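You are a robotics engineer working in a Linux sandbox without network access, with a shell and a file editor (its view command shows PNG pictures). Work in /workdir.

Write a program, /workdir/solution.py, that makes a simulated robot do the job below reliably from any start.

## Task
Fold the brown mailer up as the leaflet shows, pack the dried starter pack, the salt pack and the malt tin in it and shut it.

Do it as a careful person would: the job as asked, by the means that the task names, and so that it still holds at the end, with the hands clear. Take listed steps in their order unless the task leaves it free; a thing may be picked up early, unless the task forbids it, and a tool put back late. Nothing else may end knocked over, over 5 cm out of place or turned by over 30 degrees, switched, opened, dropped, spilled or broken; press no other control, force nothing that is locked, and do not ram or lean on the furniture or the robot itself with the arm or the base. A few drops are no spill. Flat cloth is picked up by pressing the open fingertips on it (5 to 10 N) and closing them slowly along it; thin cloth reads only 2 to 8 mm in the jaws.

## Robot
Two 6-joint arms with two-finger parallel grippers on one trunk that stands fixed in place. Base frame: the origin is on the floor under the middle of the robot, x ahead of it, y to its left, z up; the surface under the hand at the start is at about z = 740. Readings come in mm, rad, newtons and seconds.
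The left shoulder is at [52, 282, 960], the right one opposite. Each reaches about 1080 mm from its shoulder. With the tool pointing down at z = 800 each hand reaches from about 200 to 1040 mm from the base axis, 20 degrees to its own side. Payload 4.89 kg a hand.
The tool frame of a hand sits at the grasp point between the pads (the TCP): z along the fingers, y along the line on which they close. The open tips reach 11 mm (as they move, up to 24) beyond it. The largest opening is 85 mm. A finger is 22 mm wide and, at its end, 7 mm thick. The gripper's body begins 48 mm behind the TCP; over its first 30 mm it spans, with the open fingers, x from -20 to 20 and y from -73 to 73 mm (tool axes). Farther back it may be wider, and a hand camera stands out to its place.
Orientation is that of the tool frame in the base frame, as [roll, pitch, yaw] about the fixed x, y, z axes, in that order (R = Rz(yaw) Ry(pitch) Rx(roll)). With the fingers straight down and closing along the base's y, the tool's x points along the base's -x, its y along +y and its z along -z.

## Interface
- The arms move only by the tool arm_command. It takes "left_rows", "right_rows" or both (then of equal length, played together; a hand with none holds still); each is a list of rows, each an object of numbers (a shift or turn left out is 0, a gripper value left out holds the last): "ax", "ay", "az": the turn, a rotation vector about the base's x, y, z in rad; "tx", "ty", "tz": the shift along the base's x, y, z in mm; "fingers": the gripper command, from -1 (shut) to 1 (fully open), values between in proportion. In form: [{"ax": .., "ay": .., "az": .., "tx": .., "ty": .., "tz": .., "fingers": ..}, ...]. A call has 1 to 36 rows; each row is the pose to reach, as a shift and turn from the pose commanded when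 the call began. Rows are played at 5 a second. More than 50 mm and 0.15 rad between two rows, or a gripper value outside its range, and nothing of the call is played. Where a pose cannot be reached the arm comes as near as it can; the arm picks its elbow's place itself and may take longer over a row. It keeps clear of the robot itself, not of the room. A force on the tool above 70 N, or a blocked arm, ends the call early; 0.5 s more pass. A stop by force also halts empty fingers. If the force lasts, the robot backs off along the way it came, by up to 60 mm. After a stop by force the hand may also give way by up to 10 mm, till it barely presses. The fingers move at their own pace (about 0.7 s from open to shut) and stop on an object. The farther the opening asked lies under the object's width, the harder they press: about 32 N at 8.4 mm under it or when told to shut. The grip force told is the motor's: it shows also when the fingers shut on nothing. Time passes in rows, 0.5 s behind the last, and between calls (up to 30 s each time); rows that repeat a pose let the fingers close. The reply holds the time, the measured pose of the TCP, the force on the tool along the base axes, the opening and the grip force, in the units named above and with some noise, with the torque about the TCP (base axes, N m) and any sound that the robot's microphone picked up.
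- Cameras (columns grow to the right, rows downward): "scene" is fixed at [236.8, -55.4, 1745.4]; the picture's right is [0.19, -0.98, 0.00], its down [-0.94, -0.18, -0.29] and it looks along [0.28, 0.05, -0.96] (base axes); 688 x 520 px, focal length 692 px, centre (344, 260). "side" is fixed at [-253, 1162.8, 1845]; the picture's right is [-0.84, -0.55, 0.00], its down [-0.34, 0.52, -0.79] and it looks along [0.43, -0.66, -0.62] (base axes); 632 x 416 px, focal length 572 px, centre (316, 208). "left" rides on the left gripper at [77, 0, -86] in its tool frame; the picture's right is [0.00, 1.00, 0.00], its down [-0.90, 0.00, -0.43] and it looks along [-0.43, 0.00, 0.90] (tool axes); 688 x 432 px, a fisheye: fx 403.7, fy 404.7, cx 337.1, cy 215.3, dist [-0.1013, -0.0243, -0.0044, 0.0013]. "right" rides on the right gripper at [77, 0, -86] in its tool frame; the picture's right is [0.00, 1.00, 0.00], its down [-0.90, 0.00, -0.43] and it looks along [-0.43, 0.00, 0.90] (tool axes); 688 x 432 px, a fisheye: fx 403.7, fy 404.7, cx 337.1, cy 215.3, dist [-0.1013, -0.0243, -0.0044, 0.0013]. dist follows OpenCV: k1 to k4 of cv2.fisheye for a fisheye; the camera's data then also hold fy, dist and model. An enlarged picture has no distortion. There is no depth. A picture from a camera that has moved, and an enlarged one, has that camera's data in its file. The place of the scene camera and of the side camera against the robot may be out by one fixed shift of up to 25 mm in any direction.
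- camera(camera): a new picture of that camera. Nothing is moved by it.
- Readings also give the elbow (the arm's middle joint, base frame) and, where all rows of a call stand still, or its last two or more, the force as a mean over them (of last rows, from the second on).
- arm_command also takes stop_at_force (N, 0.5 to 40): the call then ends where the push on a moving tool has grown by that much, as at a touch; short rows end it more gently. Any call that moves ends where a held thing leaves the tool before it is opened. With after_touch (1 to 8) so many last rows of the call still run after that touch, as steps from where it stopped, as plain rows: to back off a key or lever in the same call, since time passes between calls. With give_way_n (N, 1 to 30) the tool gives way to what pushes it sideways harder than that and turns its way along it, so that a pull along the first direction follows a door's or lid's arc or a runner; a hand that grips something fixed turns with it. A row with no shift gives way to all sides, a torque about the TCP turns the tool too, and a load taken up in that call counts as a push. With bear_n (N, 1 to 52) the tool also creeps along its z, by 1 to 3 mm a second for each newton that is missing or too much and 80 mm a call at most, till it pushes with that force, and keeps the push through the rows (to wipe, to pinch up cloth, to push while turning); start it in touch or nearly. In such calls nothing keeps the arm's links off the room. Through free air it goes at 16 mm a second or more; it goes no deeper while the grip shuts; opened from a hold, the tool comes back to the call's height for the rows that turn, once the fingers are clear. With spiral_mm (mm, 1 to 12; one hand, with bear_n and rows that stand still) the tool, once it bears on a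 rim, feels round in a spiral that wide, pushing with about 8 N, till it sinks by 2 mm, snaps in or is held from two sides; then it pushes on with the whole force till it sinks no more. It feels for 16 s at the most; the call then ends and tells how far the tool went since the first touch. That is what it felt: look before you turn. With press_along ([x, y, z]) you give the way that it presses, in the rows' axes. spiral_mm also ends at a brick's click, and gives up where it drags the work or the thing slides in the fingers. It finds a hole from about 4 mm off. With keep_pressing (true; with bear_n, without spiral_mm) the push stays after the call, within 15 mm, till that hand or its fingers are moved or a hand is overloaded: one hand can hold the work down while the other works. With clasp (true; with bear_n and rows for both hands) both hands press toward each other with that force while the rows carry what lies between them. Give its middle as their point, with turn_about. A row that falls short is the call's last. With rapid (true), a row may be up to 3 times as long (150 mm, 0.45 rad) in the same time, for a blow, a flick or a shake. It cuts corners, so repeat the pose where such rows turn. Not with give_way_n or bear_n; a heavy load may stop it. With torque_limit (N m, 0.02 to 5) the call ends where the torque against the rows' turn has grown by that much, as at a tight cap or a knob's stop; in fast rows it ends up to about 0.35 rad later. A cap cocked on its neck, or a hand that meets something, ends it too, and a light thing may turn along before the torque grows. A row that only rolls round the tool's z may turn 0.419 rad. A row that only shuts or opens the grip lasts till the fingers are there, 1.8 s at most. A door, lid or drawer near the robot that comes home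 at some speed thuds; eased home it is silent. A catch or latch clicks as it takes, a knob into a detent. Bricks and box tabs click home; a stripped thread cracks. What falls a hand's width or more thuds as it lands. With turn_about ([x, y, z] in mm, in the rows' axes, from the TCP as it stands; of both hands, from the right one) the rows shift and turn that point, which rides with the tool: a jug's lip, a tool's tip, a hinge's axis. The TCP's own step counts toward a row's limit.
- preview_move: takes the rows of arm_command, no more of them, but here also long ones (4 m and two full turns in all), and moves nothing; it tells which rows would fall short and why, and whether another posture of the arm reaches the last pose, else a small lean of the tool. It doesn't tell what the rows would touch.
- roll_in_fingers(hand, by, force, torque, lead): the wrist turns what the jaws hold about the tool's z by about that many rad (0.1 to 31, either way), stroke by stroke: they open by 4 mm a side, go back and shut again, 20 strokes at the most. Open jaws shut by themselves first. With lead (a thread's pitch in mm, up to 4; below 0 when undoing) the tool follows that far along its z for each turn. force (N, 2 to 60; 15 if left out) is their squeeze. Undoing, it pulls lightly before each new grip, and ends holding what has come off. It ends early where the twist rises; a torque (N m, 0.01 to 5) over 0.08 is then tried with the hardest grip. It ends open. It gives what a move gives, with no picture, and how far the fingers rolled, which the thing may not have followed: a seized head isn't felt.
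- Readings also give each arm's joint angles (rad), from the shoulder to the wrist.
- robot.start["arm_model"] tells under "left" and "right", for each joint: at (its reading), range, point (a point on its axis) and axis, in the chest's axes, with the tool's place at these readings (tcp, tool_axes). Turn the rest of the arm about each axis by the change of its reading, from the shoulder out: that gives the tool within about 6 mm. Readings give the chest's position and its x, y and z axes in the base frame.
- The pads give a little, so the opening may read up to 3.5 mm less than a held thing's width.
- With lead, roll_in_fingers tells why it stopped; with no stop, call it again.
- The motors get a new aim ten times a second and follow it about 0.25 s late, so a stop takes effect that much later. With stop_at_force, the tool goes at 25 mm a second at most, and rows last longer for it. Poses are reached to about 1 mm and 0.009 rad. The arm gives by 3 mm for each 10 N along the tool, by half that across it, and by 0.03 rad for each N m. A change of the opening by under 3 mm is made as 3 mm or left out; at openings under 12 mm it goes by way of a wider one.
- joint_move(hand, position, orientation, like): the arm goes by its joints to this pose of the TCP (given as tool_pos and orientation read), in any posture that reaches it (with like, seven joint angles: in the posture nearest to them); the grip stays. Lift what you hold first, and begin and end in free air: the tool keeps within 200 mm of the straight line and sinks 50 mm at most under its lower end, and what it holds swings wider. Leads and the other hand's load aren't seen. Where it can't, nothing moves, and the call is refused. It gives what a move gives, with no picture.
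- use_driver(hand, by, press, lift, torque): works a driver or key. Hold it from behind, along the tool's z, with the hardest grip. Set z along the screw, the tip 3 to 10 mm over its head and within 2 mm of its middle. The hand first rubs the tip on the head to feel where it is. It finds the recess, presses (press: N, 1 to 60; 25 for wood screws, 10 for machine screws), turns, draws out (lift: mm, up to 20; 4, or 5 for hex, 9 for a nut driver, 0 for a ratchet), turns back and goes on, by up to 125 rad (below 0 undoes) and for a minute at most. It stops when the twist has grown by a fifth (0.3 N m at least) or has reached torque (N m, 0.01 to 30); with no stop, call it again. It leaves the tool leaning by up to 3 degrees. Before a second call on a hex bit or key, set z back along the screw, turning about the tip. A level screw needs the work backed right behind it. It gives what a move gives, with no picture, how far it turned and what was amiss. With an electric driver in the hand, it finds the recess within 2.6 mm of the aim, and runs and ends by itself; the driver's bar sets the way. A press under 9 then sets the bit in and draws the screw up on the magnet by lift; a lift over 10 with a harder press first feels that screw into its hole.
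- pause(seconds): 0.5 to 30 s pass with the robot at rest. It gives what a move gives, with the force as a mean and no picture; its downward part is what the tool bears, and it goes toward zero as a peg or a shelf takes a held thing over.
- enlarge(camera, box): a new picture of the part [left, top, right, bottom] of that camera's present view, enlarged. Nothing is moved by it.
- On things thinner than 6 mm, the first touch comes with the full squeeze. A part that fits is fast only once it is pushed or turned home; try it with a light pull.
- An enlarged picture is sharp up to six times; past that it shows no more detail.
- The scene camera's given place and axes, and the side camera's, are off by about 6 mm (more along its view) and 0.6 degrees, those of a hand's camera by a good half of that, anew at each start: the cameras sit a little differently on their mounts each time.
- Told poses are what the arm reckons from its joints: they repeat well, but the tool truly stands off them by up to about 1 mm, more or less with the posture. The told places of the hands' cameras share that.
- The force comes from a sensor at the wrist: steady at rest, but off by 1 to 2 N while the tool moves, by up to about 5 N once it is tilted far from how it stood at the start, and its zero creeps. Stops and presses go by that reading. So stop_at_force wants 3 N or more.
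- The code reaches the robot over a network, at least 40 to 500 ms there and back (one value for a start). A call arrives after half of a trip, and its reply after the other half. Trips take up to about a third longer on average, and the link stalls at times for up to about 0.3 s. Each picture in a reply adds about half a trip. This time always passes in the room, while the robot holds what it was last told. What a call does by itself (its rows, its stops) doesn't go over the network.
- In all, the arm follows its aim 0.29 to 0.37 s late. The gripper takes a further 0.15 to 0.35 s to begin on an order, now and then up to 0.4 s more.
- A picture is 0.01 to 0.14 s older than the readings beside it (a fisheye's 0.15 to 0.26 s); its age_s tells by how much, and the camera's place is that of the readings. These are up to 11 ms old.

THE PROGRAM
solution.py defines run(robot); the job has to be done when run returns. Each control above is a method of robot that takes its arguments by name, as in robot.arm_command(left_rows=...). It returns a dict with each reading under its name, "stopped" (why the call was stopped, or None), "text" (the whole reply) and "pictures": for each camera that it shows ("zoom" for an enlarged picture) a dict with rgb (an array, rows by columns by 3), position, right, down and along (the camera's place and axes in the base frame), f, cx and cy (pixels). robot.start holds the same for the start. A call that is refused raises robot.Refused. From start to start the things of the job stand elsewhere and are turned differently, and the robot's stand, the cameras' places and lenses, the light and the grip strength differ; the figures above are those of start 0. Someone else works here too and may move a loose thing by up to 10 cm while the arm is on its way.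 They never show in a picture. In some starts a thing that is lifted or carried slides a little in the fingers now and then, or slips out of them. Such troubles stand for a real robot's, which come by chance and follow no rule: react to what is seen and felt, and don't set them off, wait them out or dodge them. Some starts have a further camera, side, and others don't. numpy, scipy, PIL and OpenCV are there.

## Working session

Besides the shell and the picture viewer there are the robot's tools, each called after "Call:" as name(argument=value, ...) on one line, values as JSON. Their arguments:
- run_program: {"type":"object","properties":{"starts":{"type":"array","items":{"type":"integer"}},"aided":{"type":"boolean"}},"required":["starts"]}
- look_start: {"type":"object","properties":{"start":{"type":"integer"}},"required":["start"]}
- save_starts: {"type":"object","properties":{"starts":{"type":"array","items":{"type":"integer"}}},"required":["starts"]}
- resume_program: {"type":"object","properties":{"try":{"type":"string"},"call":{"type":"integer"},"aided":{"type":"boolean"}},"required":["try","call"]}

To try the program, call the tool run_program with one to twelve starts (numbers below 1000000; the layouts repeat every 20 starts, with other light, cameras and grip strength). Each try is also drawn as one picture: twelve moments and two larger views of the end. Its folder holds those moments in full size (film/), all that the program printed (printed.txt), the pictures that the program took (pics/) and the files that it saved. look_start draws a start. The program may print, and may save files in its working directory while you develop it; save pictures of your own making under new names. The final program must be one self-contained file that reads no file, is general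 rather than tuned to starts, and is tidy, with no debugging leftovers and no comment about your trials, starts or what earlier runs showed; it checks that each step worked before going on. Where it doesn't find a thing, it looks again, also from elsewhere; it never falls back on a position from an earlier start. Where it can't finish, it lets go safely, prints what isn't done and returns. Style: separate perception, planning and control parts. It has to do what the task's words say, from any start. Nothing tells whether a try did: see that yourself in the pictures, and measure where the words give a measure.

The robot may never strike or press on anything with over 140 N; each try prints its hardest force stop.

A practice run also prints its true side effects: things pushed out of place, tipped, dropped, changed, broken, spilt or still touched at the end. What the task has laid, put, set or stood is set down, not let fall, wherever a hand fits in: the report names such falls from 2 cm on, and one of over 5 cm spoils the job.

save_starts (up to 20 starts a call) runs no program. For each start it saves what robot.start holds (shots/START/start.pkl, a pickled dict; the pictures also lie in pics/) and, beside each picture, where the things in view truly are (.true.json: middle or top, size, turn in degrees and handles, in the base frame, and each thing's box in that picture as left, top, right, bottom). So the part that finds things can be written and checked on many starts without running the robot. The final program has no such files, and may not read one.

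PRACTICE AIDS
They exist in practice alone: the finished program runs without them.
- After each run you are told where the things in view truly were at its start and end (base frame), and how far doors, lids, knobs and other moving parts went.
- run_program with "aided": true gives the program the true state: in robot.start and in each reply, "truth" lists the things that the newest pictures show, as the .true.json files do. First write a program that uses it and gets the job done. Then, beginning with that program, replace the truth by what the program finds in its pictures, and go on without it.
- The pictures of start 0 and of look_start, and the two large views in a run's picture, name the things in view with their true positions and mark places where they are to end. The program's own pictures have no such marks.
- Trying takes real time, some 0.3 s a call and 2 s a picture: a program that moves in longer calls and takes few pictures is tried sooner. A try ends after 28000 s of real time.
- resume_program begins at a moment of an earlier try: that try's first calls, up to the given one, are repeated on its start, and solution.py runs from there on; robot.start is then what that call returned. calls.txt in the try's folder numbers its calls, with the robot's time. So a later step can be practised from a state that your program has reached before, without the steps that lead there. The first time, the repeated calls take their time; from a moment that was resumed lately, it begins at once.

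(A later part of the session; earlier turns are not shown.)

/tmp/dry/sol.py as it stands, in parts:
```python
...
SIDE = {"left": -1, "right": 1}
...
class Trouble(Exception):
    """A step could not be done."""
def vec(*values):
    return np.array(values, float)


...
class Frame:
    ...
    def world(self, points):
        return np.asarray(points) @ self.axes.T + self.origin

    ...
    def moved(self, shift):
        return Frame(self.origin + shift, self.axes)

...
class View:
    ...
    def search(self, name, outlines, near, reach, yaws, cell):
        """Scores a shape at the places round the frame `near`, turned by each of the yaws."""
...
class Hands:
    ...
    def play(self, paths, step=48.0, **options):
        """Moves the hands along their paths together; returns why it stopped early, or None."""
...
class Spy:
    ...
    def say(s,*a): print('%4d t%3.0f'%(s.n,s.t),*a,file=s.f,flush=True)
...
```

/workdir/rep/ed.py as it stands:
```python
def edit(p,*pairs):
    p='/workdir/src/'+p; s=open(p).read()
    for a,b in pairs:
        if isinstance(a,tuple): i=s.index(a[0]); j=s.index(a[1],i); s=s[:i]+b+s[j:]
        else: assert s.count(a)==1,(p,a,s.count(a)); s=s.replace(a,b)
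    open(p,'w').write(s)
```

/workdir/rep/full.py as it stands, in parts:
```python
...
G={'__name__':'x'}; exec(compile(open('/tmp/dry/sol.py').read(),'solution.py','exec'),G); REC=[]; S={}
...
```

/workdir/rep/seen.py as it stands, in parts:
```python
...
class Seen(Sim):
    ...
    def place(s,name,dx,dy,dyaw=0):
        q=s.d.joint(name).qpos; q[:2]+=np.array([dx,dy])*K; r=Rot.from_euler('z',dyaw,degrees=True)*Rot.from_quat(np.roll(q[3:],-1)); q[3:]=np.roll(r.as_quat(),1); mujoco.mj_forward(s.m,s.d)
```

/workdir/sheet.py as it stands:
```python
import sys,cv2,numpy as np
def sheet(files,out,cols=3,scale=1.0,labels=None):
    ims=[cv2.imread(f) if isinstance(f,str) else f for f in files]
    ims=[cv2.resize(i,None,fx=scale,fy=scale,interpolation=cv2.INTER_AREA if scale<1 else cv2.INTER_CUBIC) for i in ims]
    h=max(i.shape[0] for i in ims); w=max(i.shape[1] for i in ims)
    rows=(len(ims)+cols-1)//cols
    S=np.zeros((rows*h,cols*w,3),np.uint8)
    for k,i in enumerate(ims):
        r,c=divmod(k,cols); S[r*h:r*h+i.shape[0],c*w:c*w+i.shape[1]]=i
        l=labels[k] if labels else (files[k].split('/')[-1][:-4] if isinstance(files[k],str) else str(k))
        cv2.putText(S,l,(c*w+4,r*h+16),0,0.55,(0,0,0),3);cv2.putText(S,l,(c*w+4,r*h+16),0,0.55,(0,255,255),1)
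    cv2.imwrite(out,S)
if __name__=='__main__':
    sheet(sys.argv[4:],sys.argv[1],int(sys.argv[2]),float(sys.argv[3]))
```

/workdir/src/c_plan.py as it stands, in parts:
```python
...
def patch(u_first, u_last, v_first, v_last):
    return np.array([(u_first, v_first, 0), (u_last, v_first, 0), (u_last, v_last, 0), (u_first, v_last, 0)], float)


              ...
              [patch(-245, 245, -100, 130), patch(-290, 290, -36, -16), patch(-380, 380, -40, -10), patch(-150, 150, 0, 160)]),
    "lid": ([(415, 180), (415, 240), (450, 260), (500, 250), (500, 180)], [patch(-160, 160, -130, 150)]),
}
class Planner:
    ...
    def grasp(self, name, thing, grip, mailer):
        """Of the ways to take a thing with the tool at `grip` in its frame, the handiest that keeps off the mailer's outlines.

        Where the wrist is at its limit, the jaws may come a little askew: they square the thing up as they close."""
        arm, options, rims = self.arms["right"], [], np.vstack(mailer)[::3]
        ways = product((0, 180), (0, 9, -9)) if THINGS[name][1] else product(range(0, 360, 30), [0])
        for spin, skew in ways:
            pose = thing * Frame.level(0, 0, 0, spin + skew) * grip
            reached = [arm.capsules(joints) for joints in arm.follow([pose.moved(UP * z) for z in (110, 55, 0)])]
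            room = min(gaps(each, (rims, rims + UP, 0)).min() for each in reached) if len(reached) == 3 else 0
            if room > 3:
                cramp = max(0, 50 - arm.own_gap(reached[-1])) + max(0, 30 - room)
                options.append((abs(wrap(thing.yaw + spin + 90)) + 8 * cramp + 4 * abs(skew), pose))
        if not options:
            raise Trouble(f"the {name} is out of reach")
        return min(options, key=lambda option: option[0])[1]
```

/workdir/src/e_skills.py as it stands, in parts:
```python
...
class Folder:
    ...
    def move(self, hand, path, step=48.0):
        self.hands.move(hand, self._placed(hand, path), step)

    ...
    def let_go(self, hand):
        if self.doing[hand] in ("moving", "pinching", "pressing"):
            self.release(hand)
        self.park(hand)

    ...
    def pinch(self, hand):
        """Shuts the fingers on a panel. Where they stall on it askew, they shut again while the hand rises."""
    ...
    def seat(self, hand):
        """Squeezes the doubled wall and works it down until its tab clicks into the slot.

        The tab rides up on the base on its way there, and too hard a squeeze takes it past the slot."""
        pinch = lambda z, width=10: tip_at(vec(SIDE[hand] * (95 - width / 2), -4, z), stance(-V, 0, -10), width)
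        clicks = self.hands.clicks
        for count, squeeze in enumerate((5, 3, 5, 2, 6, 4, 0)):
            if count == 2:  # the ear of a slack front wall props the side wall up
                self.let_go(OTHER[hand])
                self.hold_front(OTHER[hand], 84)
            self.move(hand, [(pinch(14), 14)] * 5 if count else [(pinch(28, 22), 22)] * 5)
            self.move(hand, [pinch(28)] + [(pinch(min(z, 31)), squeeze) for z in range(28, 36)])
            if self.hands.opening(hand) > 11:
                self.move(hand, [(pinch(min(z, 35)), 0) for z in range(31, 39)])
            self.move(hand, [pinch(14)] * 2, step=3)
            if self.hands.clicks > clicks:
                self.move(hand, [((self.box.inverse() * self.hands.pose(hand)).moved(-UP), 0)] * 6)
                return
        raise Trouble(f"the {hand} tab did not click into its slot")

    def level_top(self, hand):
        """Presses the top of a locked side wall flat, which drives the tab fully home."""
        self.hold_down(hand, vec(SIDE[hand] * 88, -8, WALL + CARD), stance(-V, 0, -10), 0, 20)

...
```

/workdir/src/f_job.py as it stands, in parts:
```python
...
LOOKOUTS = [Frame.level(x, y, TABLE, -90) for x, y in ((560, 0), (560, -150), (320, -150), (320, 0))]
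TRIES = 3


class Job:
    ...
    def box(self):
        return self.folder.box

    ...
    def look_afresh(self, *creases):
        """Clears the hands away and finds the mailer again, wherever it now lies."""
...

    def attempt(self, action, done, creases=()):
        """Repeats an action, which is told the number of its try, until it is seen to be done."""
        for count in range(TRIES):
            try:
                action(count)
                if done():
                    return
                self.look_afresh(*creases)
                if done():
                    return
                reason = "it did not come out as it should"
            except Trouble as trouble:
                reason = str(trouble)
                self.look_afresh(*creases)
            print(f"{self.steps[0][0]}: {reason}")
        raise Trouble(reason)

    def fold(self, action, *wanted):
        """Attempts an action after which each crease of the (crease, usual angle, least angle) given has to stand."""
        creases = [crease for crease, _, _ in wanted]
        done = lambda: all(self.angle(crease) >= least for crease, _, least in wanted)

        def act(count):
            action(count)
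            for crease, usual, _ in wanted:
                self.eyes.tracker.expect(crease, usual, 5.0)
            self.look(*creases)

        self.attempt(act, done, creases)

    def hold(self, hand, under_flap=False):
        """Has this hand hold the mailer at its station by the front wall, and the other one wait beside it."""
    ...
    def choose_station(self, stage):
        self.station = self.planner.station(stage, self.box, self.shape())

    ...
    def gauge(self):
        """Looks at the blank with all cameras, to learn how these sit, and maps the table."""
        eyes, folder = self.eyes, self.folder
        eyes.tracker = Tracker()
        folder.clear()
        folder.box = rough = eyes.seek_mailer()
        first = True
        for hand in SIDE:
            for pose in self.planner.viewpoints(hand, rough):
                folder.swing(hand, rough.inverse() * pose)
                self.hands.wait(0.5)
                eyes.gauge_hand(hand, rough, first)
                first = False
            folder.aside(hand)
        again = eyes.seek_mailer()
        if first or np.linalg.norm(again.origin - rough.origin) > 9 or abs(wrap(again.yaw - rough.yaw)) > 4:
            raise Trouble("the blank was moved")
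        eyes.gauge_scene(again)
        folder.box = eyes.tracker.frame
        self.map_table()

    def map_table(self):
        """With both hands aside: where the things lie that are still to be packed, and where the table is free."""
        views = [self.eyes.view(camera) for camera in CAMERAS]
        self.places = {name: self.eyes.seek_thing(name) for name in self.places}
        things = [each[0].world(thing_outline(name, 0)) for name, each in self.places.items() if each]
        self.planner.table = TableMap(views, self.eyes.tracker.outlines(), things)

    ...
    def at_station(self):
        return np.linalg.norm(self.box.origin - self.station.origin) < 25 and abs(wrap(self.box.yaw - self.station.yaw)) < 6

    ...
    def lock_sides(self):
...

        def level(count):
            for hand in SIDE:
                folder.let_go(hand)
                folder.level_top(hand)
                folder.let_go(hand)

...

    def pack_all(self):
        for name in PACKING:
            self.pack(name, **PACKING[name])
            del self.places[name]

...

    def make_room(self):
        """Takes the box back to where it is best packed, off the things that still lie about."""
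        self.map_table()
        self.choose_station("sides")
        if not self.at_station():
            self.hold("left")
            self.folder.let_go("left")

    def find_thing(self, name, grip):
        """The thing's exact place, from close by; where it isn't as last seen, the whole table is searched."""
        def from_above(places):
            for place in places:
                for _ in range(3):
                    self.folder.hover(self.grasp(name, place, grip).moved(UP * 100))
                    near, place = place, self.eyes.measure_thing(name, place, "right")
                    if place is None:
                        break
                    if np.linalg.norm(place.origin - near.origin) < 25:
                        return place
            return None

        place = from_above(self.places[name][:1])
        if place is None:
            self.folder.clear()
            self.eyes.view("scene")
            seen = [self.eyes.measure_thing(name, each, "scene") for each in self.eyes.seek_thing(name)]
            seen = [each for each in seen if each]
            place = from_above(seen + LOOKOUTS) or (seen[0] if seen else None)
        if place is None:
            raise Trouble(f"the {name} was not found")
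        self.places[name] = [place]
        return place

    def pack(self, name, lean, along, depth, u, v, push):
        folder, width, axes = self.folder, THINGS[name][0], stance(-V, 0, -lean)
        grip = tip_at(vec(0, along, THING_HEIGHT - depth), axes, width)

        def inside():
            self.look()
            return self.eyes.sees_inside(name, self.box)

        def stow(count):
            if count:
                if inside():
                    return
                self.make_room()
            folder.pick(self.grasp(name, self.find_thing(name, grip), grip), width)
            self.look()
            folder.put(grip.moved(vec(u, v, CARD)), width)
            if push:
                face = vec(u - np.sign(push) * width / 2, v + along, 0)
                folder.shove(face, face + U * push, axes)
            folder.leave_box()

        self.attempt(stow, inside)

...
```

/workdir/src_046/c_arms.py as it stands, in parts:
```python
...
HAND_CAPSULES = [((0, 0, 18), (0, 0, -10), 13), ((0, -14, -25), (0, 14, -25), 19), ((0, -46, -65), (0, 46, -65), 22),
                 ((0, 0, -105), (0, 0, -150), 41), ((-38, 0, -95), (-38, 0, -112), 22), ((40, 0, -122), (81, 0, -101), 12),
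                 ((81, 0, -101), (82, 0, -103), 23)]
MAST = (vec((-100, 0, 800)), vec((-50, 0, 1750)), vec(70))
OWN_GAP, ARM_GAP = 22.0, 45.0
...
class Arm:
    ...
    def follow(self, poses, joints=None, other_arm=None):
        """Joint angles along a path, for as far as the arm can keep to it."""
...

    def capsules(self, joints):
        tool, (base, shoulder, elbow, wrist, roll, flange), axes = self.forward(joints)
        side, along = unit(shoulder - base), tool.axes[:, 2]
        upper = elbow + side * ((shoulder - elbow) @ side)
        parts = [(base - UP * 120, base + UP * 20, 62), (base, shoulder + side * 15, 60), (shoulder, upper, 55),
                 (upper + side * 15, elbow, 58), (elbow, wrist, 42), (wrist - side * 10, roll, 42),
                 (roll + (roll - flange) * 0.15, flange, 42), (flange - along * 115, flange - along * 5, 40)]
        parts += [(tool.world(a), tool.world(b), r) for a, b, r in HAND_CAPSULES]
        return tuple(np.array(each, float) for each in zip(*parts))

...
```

View /workdir/runs/051_start295/film.png

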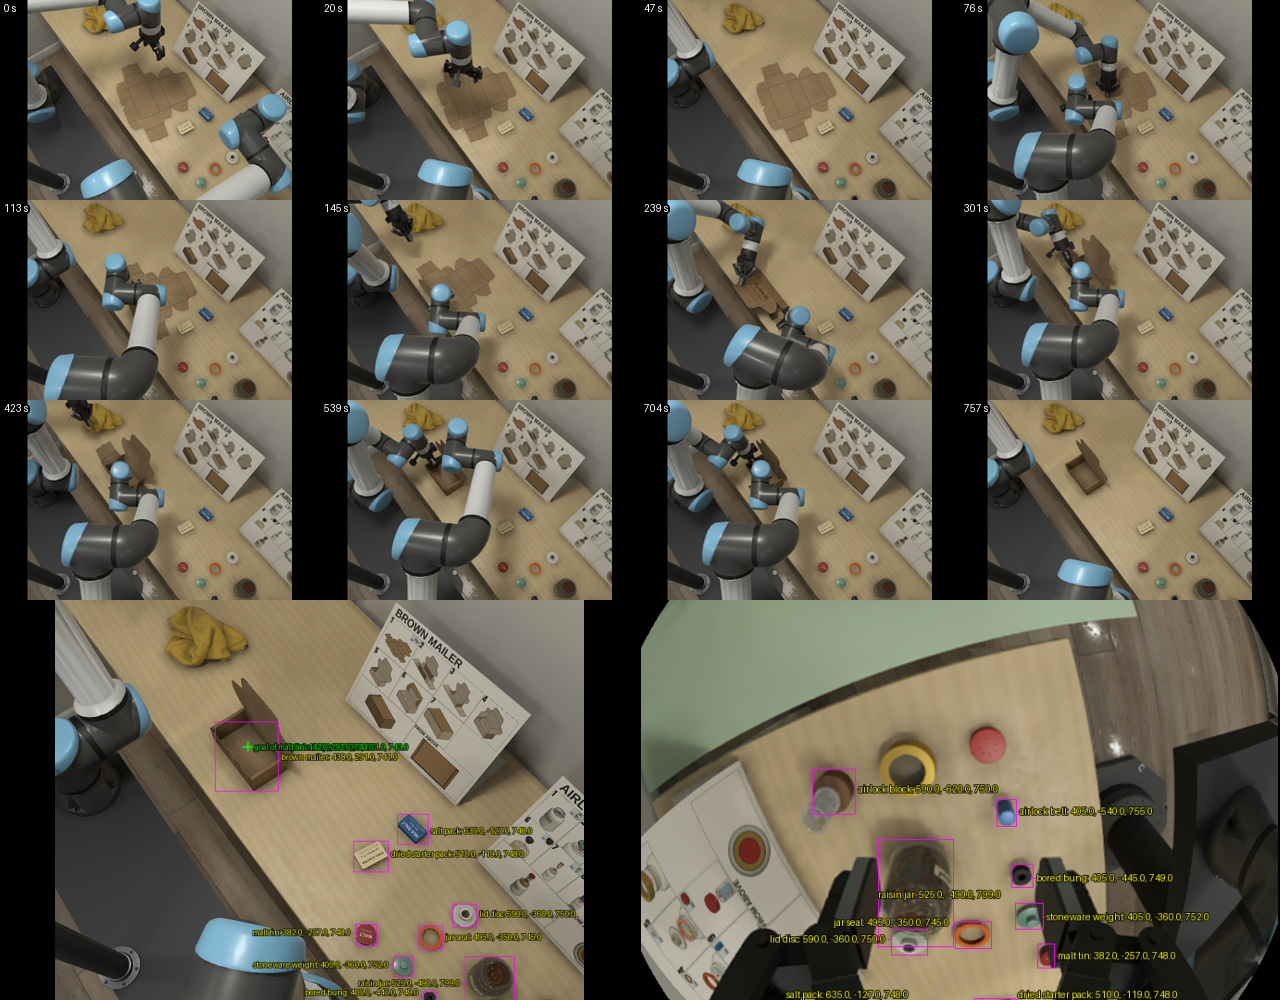

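```bash
cd /workdir; P=runs/051_start295/pics; python3 sheet.py view/a.png 3 0.62 $P/263_zoom.png $P/264_left.png $P/281_zoom.png $P/284_zoom.png $P/285_left.png $P/295_left.png; sed -n '205,243p' runs/051_start295/calls.txt | tr '\n' ';'; echo; grep -n -B1 -A14 'roll right' runs/050_start116/log.txt | cut -c1-150; awk '$1>=196 && $1<=232' runs/050_start116/all.txt | cut -c1-200
```

```text
205 428.7 s arm_command;206 428.8 s enlarge;207 428.9 s camera;208 429.1 s camera;209 431.8 s arm_command;210 434.0 s arm_command;211 436.8 s arm_command;212 437.9 s arm_command;213 440.1 s arm_command;214 440.2 s enlarge;215 440.4 s camera;216 443.8 s arm_command;217 451.8 s arm_command;218 453.4 s arm_command;219 455.1 s arm_command;220 458.8 s arm_command;221 461.0 s arm_command;222 462.9 s arm_command;223 464.5 s arm_command;224 465.9 s arm_command;225 469.1 s arm_command;226 469.2 s enlarge;227 469.4 s camera;228 472.8 s arm_command;229 480.7 s arm_command;230 481.9 s arm_command;231 483.7 s arm_command;232 487.4 s arm_command;233 489.8 s arm_command;234 492.2 s arm_command;235 493.6 s arm_command;236 494.9 s arm_command;237 499.5 s arm_command;238 501.1 s arm_command;239 502.5 s arm_command;240 503.9 s arm_command;241 509.5 s arm_command;242 509.6 s enlarge;243 513.1 s arm_command;
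51- 217 t436 look 473 293 -90 L1665 err(-0.1 1.1 0.0) sc 0.74
52: 220 t448   roll right err(0.1 1.6 0.1) rwt=99 row=90 riw=54 rbe=90 L[0.9 0.5 4. ] w2.9 R[-1.9  0.1  2.1] w52.3  
53- 223 t456     > heard: click 
54- 224 t458   seat right err(0.1 1.8 -0.6) rwt=86 riw=94 L[ 0.1 -0.4  4.3] w3.1 R[ 0.8 -0.5  2.6] w9.6  
55- 229 t463 look 472 292 -89 L1660 err(0.9 0.6 0.2) sc 0.73
56- 232 t475   roll left err(1.4 1.1 0.3) lwt=99 low=90 liw=51 lbe=90 L[ 2.1 -0.5  1.3] w52.3 R[-1.  -1.2  3. ] w9.6  
57- 236 t484     > heard: click 
58- 237 t486   seat left err(0.6 0.3 0.3) lwt=82 liw=99 L[-0.4 -0.9  2. ] w9.6 R[-0.7  0.3  3.2] w9.6  
59- 242 t492 look 472 292 -89 L1435 err(0.6 0.2 -0.1) fw=89 [lwt~88/82] [liw~91/99] sc 0.75
60- 249 t504   hold_down left err(1.1 0.1 -0.1) lwt=95 liw=84 L[ 0.6 -3.8 19. ] w0.0  
61- 256 t515   hold_down right err(1.0 0.2 -0.1) rwt=92 riw=87 R[ 3.1 -4.4 18.3] w0.0  
62- 261 t518 look 473 293 -89 L2305 err(0.8 0.7 -0.0) [lwt~88/95] [liw~91/84] sc 0.95
63- 264 t523 thing malt 625 34 -90 err [ 0. -2.] 10 sc 0.79,0.85
64- 269 t532   pick  err(0.8 0.7 -0.0) w45.1 
65- 271 t532 look 473 293 -89 L1615 err(0.9 0.8 -0.0) [lwt~88/95] [liw~91/84] sc 0.96
66- 279 t544   put  err(0.8 0.7 0.0)  
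196 t402 arm_command ('l', [464.0, 558.0, 940.0], [0.0, -1.0, 0.0], 31.9) ('r', [416.0, 228.0, 810.0], [-0.0, 1.0, 0.0], 2.9) rfe=88 fw=82 row=44 rwt=1 rbe=85 riw=1 bw=70 lfe=88 liw=1 rlw=0 lid=0
197 t407 arm_command ('l', [447.0, 569.0, 830.0], [-0.0, -1.0, 0.0], 0.0) ('r', [416.0, 228.0, 810.0], [-0.0, 1.0, -0.0], 2.9) rfe=88 fw=82 row=44 liw=1 rwt=1 rbe=85 riw=1 lwt=1 bw=70 lfe=88 low=0
198 t409 arm_command ('l', [446.0, 509.0, 769.0], [-0.0, -1.0, -0.0], 0.0) ('r', [416.0, 228.0, 810.0], [0.0, 0.0, -0.0], 2.9) rfe=88 liw=1 fw=82 lwt=1 row=44 low=0 rwt=1 rbe=85 riw=1 bw=70 lfe=88
199 t410 arm_command ('l', [446.0, 509.0, 769.0], [-0.0, -1.0, 0.0], 0.0) ('r', [420.0, 242.0, 799.0], [-1.0, -2.0, 6.0], 2.9) liw=6 rfe=88 fw=88 lwt=7 row=44 low=13 rwt=1 rbe=84 riw=1 lfe=88 bw=70
200 t413 arm_command ('l', [448.0, 399.0, 862.0], [-0.0, -0.0, 0.0], 0.0) ('r', [420.0, 242.0, 799.0], [-1.0, -2.0, 8.0], 2.9) liw=7 rfe=88 fw=88 lwt=8 row=44 lfe=90 low=90 rwt=1 rbe=84 lbe=90 llw=0
201 t415 arm_command ('l', [447.0, 561.0, 830.0], [-1.0, -1.0, 0.0], 0.0) ('r', [420.0, 242.0, 799.0], [0.0, -0.0, 4.0], 2.9) rfe=88 fw=88 row=43 rwt=1 rbe=84 liw=1 riw=1 bw=70 lwt=1 lfe=89 rlw=0
202 t419 arm_command ('l', [464.0, 558.0, 940.0], [-0.0, -1.0, 0.0], 0.0) ('r', [420.0, 242.0, 799.0], [-1.0, -0.0, 6.0], 2.9) rfe=88 fw=88 row=43 rwt=1 rbe=84 riw=1 bw=70 lfe=89 rlw=0 lid=0 liw=1
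205 t422 arm_command ('l', [464.0, 559.0, 939.0], [0.0, -0.0, -0.0], 0.0) ('r', [420.0, 242.0, 799.0], [-0.0, 1.0, 0.0], 31.9) rfe=88 fw=87 row=43 rwt=1 rbe=84 riw=1 bw=70 lfe=89 rlw=0 lid=0 liw=1
206 t423 arm_command ('l', [464.0, 559.0, 939.0], [0.0, -1.0, -0.0], 0.0) ('r', [417.0, 214.0, 885.0], [-0.0, 0.0, 0.0], 31.9) rfe=88 riw=1 rwt=1 fw=87 row=43 rbe=84 rlw=0 liw=1 lid=0 bw=70 tf=1
207 t425 arm_command ('l', [464.0, 558.0, 939.0], [0.0, -0.0, -0.0], 0.0) ('r', [465.0, 30.0, 940.0], [0.0, 0.0, 0.0], 31.9) liw=1 riw=1 lwt=1 rwt=1 llw=0 rlw=0 low=44 row=43 lbe=85 rbe=84 rfe=88
211 t428 arm_command ('l', [512.0, 421.0, 1000.0], [0.0, -0.0, 0.0], 79.9) ('r', [465.0, 30.0, 940.0], [-0.0, 0.0, 0.0], 31.9) llw=0 riw=1 tf=1 liw=1 rwt=1 lid=0 rlw=0 lwt=1 lbe=85 row=43 low=44
212 t430 arm_command ('l', [588.0, 344.0, 908.0], [1.0, -0.0, 1.0], 79.9) ('r', [465.0, 30.0, 940.0], [-0.0, 1.0, 0.0], 31.9) tf=1 lid=0 llw=0 bw=70 lbe=85 riw=1 rlw=0 liw=1 lwt=1 low=44 rwt=1
213 t433 arm_command ('l', [588.0, 344.0, 908.0], [1.0, -1.0, 0.0], 2.9) ('r', [465.0, 30.0, 940.0], [-0.0, 1.0, 0.0], 31.9) tf=1 lid=0 llw=0 bw=70 lbe=85 riw=1 rlw=0 liw=1 lwt=1 low=44 rwt=1
214 t434 arm_command ('l', [589.0, 344.0, 908.0], [2.0, -1.0, 5.0], 2.9) ('r', [465.0, 30.0, 940.0], [-0.0, 1.0, 0.0], 31.9) tf=0 lid=-0 llw=0 bw=70 lbe=85 riw=1 rlw=0 liw=1 lwt=1 low=44 rwt=1
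215 t436 arm_command ('l', [528.0, 343.0, 919.0], [1.0, -1.0, 4.0], 2.9) ('r', [465.0, 30.0, 940.0], [-0.0, 1.0, 0.0], 31.9) tf=0 lid=2 llw=0 bw=87 lbe=85 riw=1 liw=1 rlw=0 lwt=1 lfe=89 low=44
218 t439 arm_command ('l', [528.0, 342.0, 919.0], [0.0, -1.0, 5.0], 2.9) ('r', [467.0, 30.0, 795.0], [0.0, 1.0, -0.0], 52.1) tf=-0 lid=2 llw=0 riw=1 rwt=1 row=43 bw=87 lbe=85 liw=1 rlw=0 lwt=1
219 t447 arm_command ('l', [528.0, 343.0, 919.0], [0.0, -1.0, 4.0], 2.9) ('r', [466.0, 204.0, 794.0], [0.0, 2.0, 2.0], 52.3) rwt=99 row=90 riw=37 rfe=90 rbe=90 tf=-0 lid=2 rlw=0 llw=0 fw=87 bw=87
220 t448 arm_command ('l', [528.0, 343.0, 919.0], [0.0, -1.0, 4.0], 2.9) ('r', [466.0, 198.0, 791.0], [0.0, 2.0, 2.0], 52.3) rwt=99 row=90 riw=54 rfe=90 rbe=90 tf=-0 lid=1 llw=0 rlw=0 fw=87 bw=87
221 t450 arm_command ('l', [528.0, 342.0, 919.0], [0.0, -2.0, 5.0], 2.9) ('r', [465.0, 209.0, 792.0], [1.0, 1.0, 1.0], 22.3) rwt=98 riw=61 row=90 rfe=90 rbe=90 tf=0 lid=1 llw=0 rlw=0 fw=87 bw=87
222 t454 arm_command ('l', [528.0, 343.0, 919.0], [0.0, -1.0, 5.0], 3.1) ('r', [465.0, 202.0, 794.0], [-1.0, 0.0, -1.0], 9.6) rwt=71 riw=109 row=90 rfe=90 rbe=90 tf=0 lid=1 llw=0 rlw=0 fw=87 bw=87
223 t456 arm_command ('l', [527.0, 343.0, 919.0], [-0.0, 0.0, 3.0], 3.1) ('r', [465.0, 203.0, 791.0], [-5.0, -6.0, 27.0], 9.6) rwt=86 riw=95 row=90 rfe=90 rbe=90 tf=0 lid=1 llw=0 rlw=0 fw=88 bw=88
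224 t458 arm_command ('l', [528.0, 343.0, 919.0], [-0.0, -0.0, 4.0], 3.1) ('r', [465.0, 203.0, 791.0], [-0.0, -1.0, 3.0], 9.6) rwt=86 riw=94 row=90 rfe=90 rbe=90 tf=0 lid=1 llw=0 rlw=0 fw=88 bw=88
225 t460 arm_command ('l', [528.0, 342.0, 920.0], [0.0, -0.0, -0.0], 31.9) ('r', [465.0, 203.0, 791.0], [-1.0, -1.0, 2.0], 9.6) rwt=86 riw=94 row=90 rfe=90 rbe=90 tf=0 lid=1 llw=0 rlw=0 fw=88 bw=88
226 t461 arm_command ('l', [530.0, 358.0, 1008.0], [0.0, 0.0, -0.0], 31.9) ('r', [465.0, 203.0, 791.0], [0.0, -1.0, 3.0], 9.6) rwt=86 riw=94 row=90 rfe=90 rbe=90 rlw=0 fw=88 tf=0 bw=88 lid=1 llw=0
227 t463 arm_command ('l', [464.0, 557.0, 940.0], [-0.0, -1.0, 0.0], 31.9) ('r', [465.0, 203.0, 791.0], [-1.0, -2.0, 4.0], 9.6) rwt=86 riw=94 row=90 rfe=90 rbe=90 rlw=0 fw=88 bw=88 lid=1 liw=1 tf=0
230 t466 arm_command ('l', [462.0, 555.0, 795.0], [-0.0, -1.0, 0.0], 52.1) ('r', [465.0, 203.0, 791.0], [-1.0, -0.0, 4.0], 9.6) rwt=86 riw=94 row=90 rfe=90 rbe=90 rlw=0 liw=1 fw=88 bw=88 lwt=1 lid=1
231 t474 arm_command ('l', [463.0, 380.0, 795.0], [1.0, -1.0, 1.0], 52.3) ('r', [465.0, 203.0, 791.0], [-0.0, 0.0, 3.0], 9.6) lwt=99 rwt=86 riw=94 row=90 low=90 liw=35 rfe=90 lfe=90 rbe=90 lbe=90 llw=
232 t475 arm_command ('l', [463.0, 386.0, 791.0], [-0.0, -2.0, 1.0], 52.3) ('r', [465.0, 204.0, 791.0], [-1.0, 1.0, 3.0], 9.6) lwt=99 rwt=86 riw=94 low=90 row=90 liw=51 rfe=90 lfe=90 lbe=90 rbe=90 llw
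```

View /workdir/view/a.png

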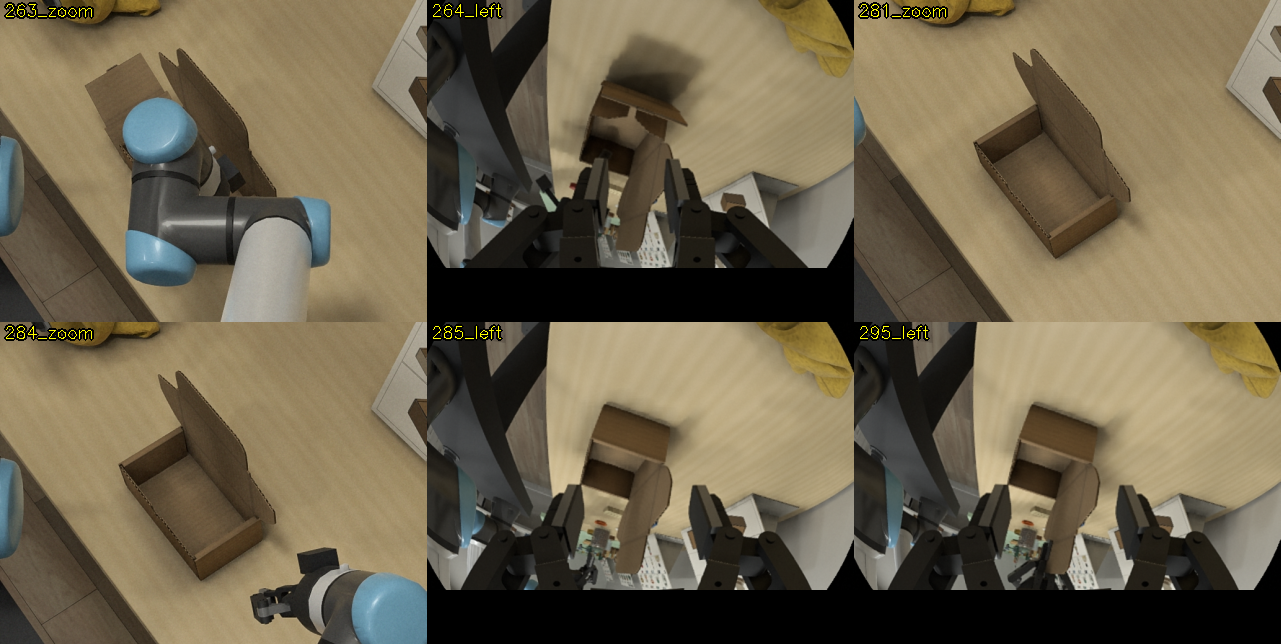

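```bash
cd /workdir; cat > /tmp/seatf.py <<'EOF'
import glob,re,ast
for d in sorted(glob.glob('runs/04[345]_*')+glob.glob('runs/050_*')):
    try: A={int(l.split()[0]):l for l in open(d+'/all.txt')}; L=open(d+'/log.txt').read().split('\n')
    except: continue
    out=[]
    for i,l in enumerate(L):
        m=re.match(r'\s*(\d+) t\s*\d+\s+roll (\w+)',l)
        if m:
            n=int(m[1]); h=m[2][0]; e=next((int(x.split()[0]) for x in L[i:] if re.search(r' seat ',x)),n); row=[]
            for k in range(n+2,e):
                if k in A:
                    t=ast.literal_eval(re.search(r"\('%s'.*?\d\)"%h,A[k])[0]); row.append('%.0f/%.0f'%(t[2][2],t[3]))
            out.append(h+' '+' '.join(row))
    print(d[5:],' | '.join(out)[:150])
EOF
python3 /tmp/seatf.py; P=runs/051_start140/pics; ls $P | grep png | tail -62 | tr '\n' ' '; cat runs/051_start140/printed.txt; awk '$1>=262' runs/051_start140/calls.txt | awk '{printf "%s:%s%s ",$1,$2,substr($4,1,1)}'
```

```text
043_start72 
044_start82 r -1/20 -2/13 28/10 | l -0/18 -4/10 25/10
044_start83 r -0/19 -3/10 27/9 0/14 -1/10 26/10 | l 1/18 -3/10 35/10
044_start85 r -2/10 22/10 | l -0/23 -2/9 23/10
044_start86 r 0/10 20/10 | l -1/9 16/10
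044_start88 r 1/19 -1/17 -3/9 28/10 | l -0/16 -4/10 28/10
044_start90 
044_start92 r -2/10 28/10 | l -1/10 23/10
044_start94 r 1/19 -2/19 -3/9 28/10 | l -1/9 18/10
044_start95 r -0/14 -6/9 28/10 | l 0/10 16/10
044_start96 r -1/19 -3/13 27/10 | l -1/29 -0/23 0/18 0/18 -2/10 24/10
044_start98 r -2/20 -3/10 28/10 | l 1/18 -3/10 32/10
044_start99 r -1/20 0/19 -2/18 28/18 0/17 -2/15 -4/10 25/10 25/10 25/10 25/10 24/10 25/10 24/10 24/10 24/10 1/14 -3/10 15/10 | l 0/20 0/19 -2/17 36/16 -1/14 -2/9 
045_start100 r 1/20 -1/10 22/10 | l -0/9 21/10
045_start101 r 0/19 -2/19 -3/15 23/14 -1/14 -3/9 17/10 | l -0/23 -1/13 -5/10 26/10
045_start102 r -1/10 18/9 | l 1/9 20/9
045_start104 r -2/9 24/10 | l -0/9 21/10
045_start106 r -3/10 26/10 | l -0/9 32/10
045_start107 r -2/10 14/10 | l -1/10 16/10
045_start109 r -2/9 24/10 | l -1/10 17/10
045_start112 r -2/10 28/10 | l -0/9 26/10
045_start113 r -1/19 -3/17 29/16 0/14 -3/9 23/10 | l 1/17 -1/14 30/14 -0/14 -2/10 21/10
045_start117 r -1/19 -3/17 28/16 -0/14 -4/10 25/10 | l 0/18 -2/16 33/15 0/14 -3/10 29/10
045_start118 r -1/18 -5/9 32/10 1/14 -5/10 28/10 | l 1/15 -4/9 38/10
045_start90 r 1/20 0/20 -3/19 29/19 1/17 -2/13 -4/9 28/9 | l -0/19 -2/15 29/14 0/14 -3/9 16/9
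050_start116 r -1/10 27/10 | l 1/15 -4/10 37/10
050_start121 r 0/19 -0/10 15/10 | l -0/23 -0/10 18/10
050_start123 r -1/17 -5/10 26/10 0/14 -3/10 25/10 25/10 25/10 25/10 24/10 24/10 24/10 24/10 24/10 24/10 -0/14 -4/10 26/10 | l 1/18 -4/10 35/10
050_start124 r 1/10 22/10 | l -2/10 22/10
050_start125 r -2/10 26/10 | l 1/18 -4/10 36/10
050_start126 r -3/9 28/10 -1/14 -4/10 25/10 | l 0/9 20/10
050_start127 r -2/10 29/10 | l -2/9 19/10
050_start129 r -0/10 15/10 | l 2/19 0/10 12/10
050_start132 r -1/9 29/10 -0/14 -5/10 27/10 27/10 25/10 27/10 26/10 26/10 25/10 25/10 24/10 24/10 24/10 25/10 0/14 -2/10 27/10 | l -1/9 26/10
050_start133 r -2/10 24/10 | l -1/10 16/10
050_start137 r -3/9 26/10 | l -1/10 26/10
050_start138 r -2/9 29/10 | l -1/10 34/10
193_zoom.png 194_right.png 203_zoom.png 204_right.png 214_zoom.png 215_right.png 220_zoom.png 221_left.png 222_right.png 231_zoom.png 232_left.png 241_zoom.png 242_left.png 247_zoom.png 248_left.png 249_right.png 257_zoom.png 258_right.png 270_zoom.png 271_left.png 283_zoom.png 284_right.png 302_zoom.png 303_left.png 304_right.png 307_right.png 314_zoom.png 315_left.png 329_zoom.png 330_left.png 331_right.png 332_zoom.png 335_right.png 346_zoom.png 347_zoom.png 348_zoom.png 349_scene.png 350_left.png 351_right.png 354_right.png 360_zoom.png 374_zoom.png 375_right.png 376_zoom.png 379_right.png 385_zoom.png 392_zoom.png 393_zoom.png 394_zoom.png 395_scene.png 396_left.png 397_right.png 400_right.png 406_zoom.png 414_zoom.png 415_zoom.png 416_zoom.png 417_scene.png 418_left.png 419_right.png 422_right.png 429_zoom.png packing the three things: the thing was not where the fingers closed
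packing the three things: the thing slipped out of the fingers
packing the three things: the thing slipped out of the fingers
packing the three things: something was in the fingers' way
Stopped: something was in the fingers' way. Not done: packing the three things; folding the lid's flap and wings; shutting the lid.
262:558.6c 263:558.9c 264:562.4a 265:563.6p 266:563.8c 267:565.8a 268:567.0a 269:569.5a 270:572.1a 271:573.3a 272:573.5e 273:573.8c 274:576.1a 275:578.2a 276:580.5a 277:581.7a 278:583.7a 279:586.2a 280:587.4a 281:590.8a 282:593.2a 283:594.7a 284:596.9a 285:599.5a 286:599.7e 287:600.0c 288:600.3c 289:601.1e 290:609.3a 291:610.5p 292:610.7c 293:612.7a 294:613.9a 295:616.3a 296:619.0a 297:621.4a 298:622.8a 299:624.2a 300:632.3a 301:636.4a 302:636.6e 303:637.2e 304:637.8e 305:638.1c 306:638.5c 307:638.8c 308:643.0a 309:644.4p 310:644.5c 311:646.6a 312:647.8a 313:650.3a 314:652.7a 315:653.9a 316:654.1e 317:656.4a 318:657.6a 319:660.0a 320:661.2a 321:663.3a 322:665.5a 323:666.7a 324:670.2a 325:672.4a 326:673.8a 327:676.7a 328:679.5a 329:679.7e 330:680.1c 331:680.9e 332:686.0a 333:687.2p 334:687.4c 335:689.4a 336:690.7a 337:693.1a 338:695.5a 339:696.8a 340:697.0e 341:700.3a 342:701.4a 343:702.8a 344:704.1a 345:709.8a 346:710.0e 347:710.5e 348:711.1e 349:711.5c 350:711.8c 351:712.2c 352:719.1a 353:720.3p 354:720.5c 355:722.5a 356:723.8a 357:726.2a 358:729.0a 359:730.2a 360:730.4e 361:732.0a 362:733.3a 363:734.9a 364:736.3a 365:737.8a 366:738.8a 367:745.3a 368:745.5e 369:746.1e 370:746.7e 371:747.0c 372:747.4c 373:747.9c 374:754.1a 375:755.3p 376:755.5c 377:757.5a 378:758.7a 379:761.4a 380:762.8a 381:764.2a 382:769.9a 383:770.1e 
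```

```bash
cd /workdir; P=runs/051_start140/pics; python3 sheet.py view/a.png 4 0.47 $P/379_right.png $P/385_zoom.png $P/392_zoom.png $P/400_right.png $P/406_zoom.png $P/414_zoom.png $P/422_right.png $P/429_zoom.png
```

```text
(no output)
```

View /workdir/view/a.png

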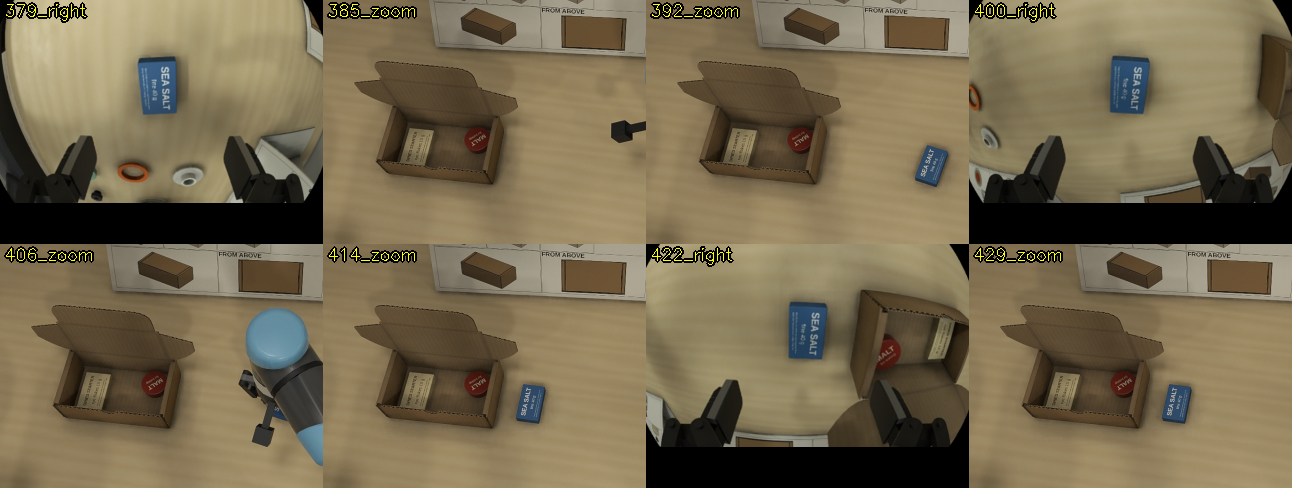

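```bash
cd /workdir; PYTHONPATH=rep python3 - <<'EOF'
from ed import edit
edit('e_skills.py',
 ('            self.move(hand, [pinch(14)] * 2, step=3)\n','            self.hands.play({hand: [self.box * pinch(14)] * 2}, step=3, stop_at_force=40)\n'))
edit('c_arms.py',
 ('''MAST = (vec(''','''OPEN_FINGERS = ((0, -45, -33), (0, 45, -33), 21)
MAST = (vec('''),
 ('    def capsules(self, joints):\n','    def capsules(self, joints, *further):\n'),
 ('for a, b, r in HAND_CAPSULES]','for a, b, r in (*HAND_CAPSULES, *further)]'))
edit('c_plan.py',
 ('''    "lid": ([''','''    "packing": ([(433, 275), (450, 370), (500, 370), (500, 275)], [patch(-120, far, -90, 150) for far in (130, 160, 190, 220)]),
    "lid": (['''),
 ('reached = [arm.capsules(joints) for joints in arm.follow(','reached = [arm.capsules(joints, OPEN_FINGERS) for joints in arm.follow('))
edit('f_job.py',
 ('TRIES = 3\n','TRIES, PACKING_TRIES = 3, 8\n'),
 (('    def attempt(self, action, done, creases=()):','    def fold(self, action'),'''    def attempt(self, action, done, creases=(), tries=TRIES):
        """Repeats an action, which is told the number of its try, until it is seen to be done."""
        for count in range(tries):
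            try:
                action(count)
                if done():
                    return
                reason = "it did not come out as it should"
            except Trouble as trouble:
                reason = str(trouble)
            self.look_afresh(*creases)
            if done():
                return
            print(f"{self.steps[0][0]}: {reason}")
        raise Trouble(reason)

'''),
 (('        def level(count):','    def pack_all(self):'),'''        for hand in SIDE:
            def level(count):
                folder.let_go(hand)
                folder.level_top(hand)
                folder.let_go(hand)

            self.fold(level)

'''),
 (('    def make_room(self):','    def find_thing('),'''    def make_room(self, name):
        """Takes the box away from a thing that lies close by it, or back to where the right hand reaches it."""
        self.map_table()
        if not self.at_station() or any(np.linalg.norm(each.origin - self.box.origin) < 230 for each in self.places[name][:1]):
            self.choose_station("packing")
        if not self.at_station():
            self.hold("left")
            self.folder.let_go("left")

'''),
 ('''                if inside():
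                    return
                self.make_room()
''','''                self.make_room(name)
'''),
 ('self.attempt(stow, inside)','self.attempt(stow, inside, tries=PACKING_TRIES)'))
EOF
cat > /tmp/hook_b.py <<'EOF'
_t=G['tweak']
def tw(j,spy):
    _t(j,spy)
    ft=j.find_thing; moved=set()
    def find(name,grip):
        if name not in moved:
            moved.add(name); want={'malt tin':(122,0),'salt pack':(140,0),'dried starter pack':(150,70)}[name]
            p=j.box.world((*want,0)); q=s.d.joint(name).qpos[:2]*1000; s.place(name,p[0]-q[0],p[1]-q[1],0); spy.say('MOVED',name)
        return ft(name,grip)
    j.find_thing=find
    st=j.folder.seat
    def seat(hand):
        st(hand)
        if hand=='left': raise G['Trouble']('pretend')
    j.folder.seat=seat
G['tweak']=tw
EOF
./all.sh /tmp/hook_b.py 0 18; for n in 0 18; do sed -n '/roll left/,/station lid/p' /tmp/dry/$n/log.txt | grep -v '   >' | grep -v 'look.*sc [0-9.]*$' | cut -c1-150 | head -70; done
```

```text
locking the side walls: pretend
locking the side walls: the left hand was stopped: force
locking the side walls: the left hand was stopped: force
Stopped: the left hand was stopped: force. Not done: locking the side walls; packing the three things; folding the lid's flap and wings; shutting the lid.
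0 sim 519 real 60 {'lid': 14, 'tuck flap': 2, 'left lid wing': 0, 'right lid wing': 0} [array([ 488., -135.,    7.]), array([399.,  -1.,   7.]), array([448.,  83.,   7.])]
locking the side walls: pretend
locking the side walls: the left hand was stopped: force
locking the side walls: the left hand was stopped: force
Stopped: the left hand was stopped: force. Not done: locking the side walls; packing the three things; folding the lid's flap and wings; shutting the lid.
18 sim 523 real 60 {'lid': 14, 'tuck flap': 1, 'left lid wing': 0, 'right lid wing': 0} [array([ 421., -215.,    7.]), array([ 354., -127.,    7.]), array([307.,  50.,   7.])]
 217 t416   roll left err(0.7 0.0 0.0) lbe=89 low=89 lwt=91 liw=61 L[1.5 0.1 2.1] w52.2 R[-1.8 -0.  -0.4] w9.0  
 221 t424   seat left err(-0.0 0.1 -0.0) liw=89 L[-1.3  0.   2.1] w9.1 R[ 0.9 -0.  -0.8] w9.1  maxF 32 
 240 t459   hold_back right err(0.2 2.8 0.0) lid=3 R[-0.2  0.6  4.7] w2.8  
 244 t464 !! roll the left hand was stopped: force err(-37.2 -6.7 -9.5) tilt5 bw=91 tf=-4 lfe=91 R[10.7  4.6  8.6] w6.4 HITS {'right spr tuck flap'} m
 263 t498   hold_back right err(-0.1 7.9 0.1) tilt7 R[-0.4  1.2  6. ] w2.8  HITS {'right spr tuck flap'} 
 267 t503 !! roll the left hand was stopped: force err(-36.3 -9.4 -11.0) tilt4 tf=-7 R[10.9  4.7  8.5] w7.4 HITS {'right spr tuck flap'} maxF 70 
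 275 t519 end err(-0.2 -0.6 -0.1) [lbe~80/89] [lwt~48/90] [liw~66/90] 
 217 t419   roll left err(0.7 -0.3 -0.0) lbe=89 low=89 lwt=91 liw=61 L[1.5 0.1 2.1] w52.2 R[-1.9 -0.  -0.5] w9.0  
 221 t428   seat left err(-0.1 -0.2 -0.0) liw=89 L[-1.3  0.   2.1] w9.1 R[ 0.9 -0.1 -0.7] w9.1  maxF 32 
 240 t462   hold_back right err(0.3 2.8 0.0) lid=3 R[-0.2  0.6  4.7] w2.8  
 244 t468 !! roll the left hand was stopped: force err(-36.6 -6.8 -9.1) tilt5 bw=91 tf=-4 lfe=91 R[10.6  4.6  8.6] w6.2 HITS {'right spr tuck flap'} m
 263 t501   hold_back right err(0.0 5.7 0.1) tilt5 R[-0.3  1.   5.7] w2.8  
 267 t507 !! roll the left hand was stopped: force err(-36.6 -9.9 -11.0) tilt5 tf=-8 R[10.8  4.6  8.6] w7.5 HITS {'right spr tuck flap'} maxF 70 
 275 t523 end err(-0.1 -0.5 -0.0) [lbe~82/89] [lwt~48/90] [liw~66/90] 
```

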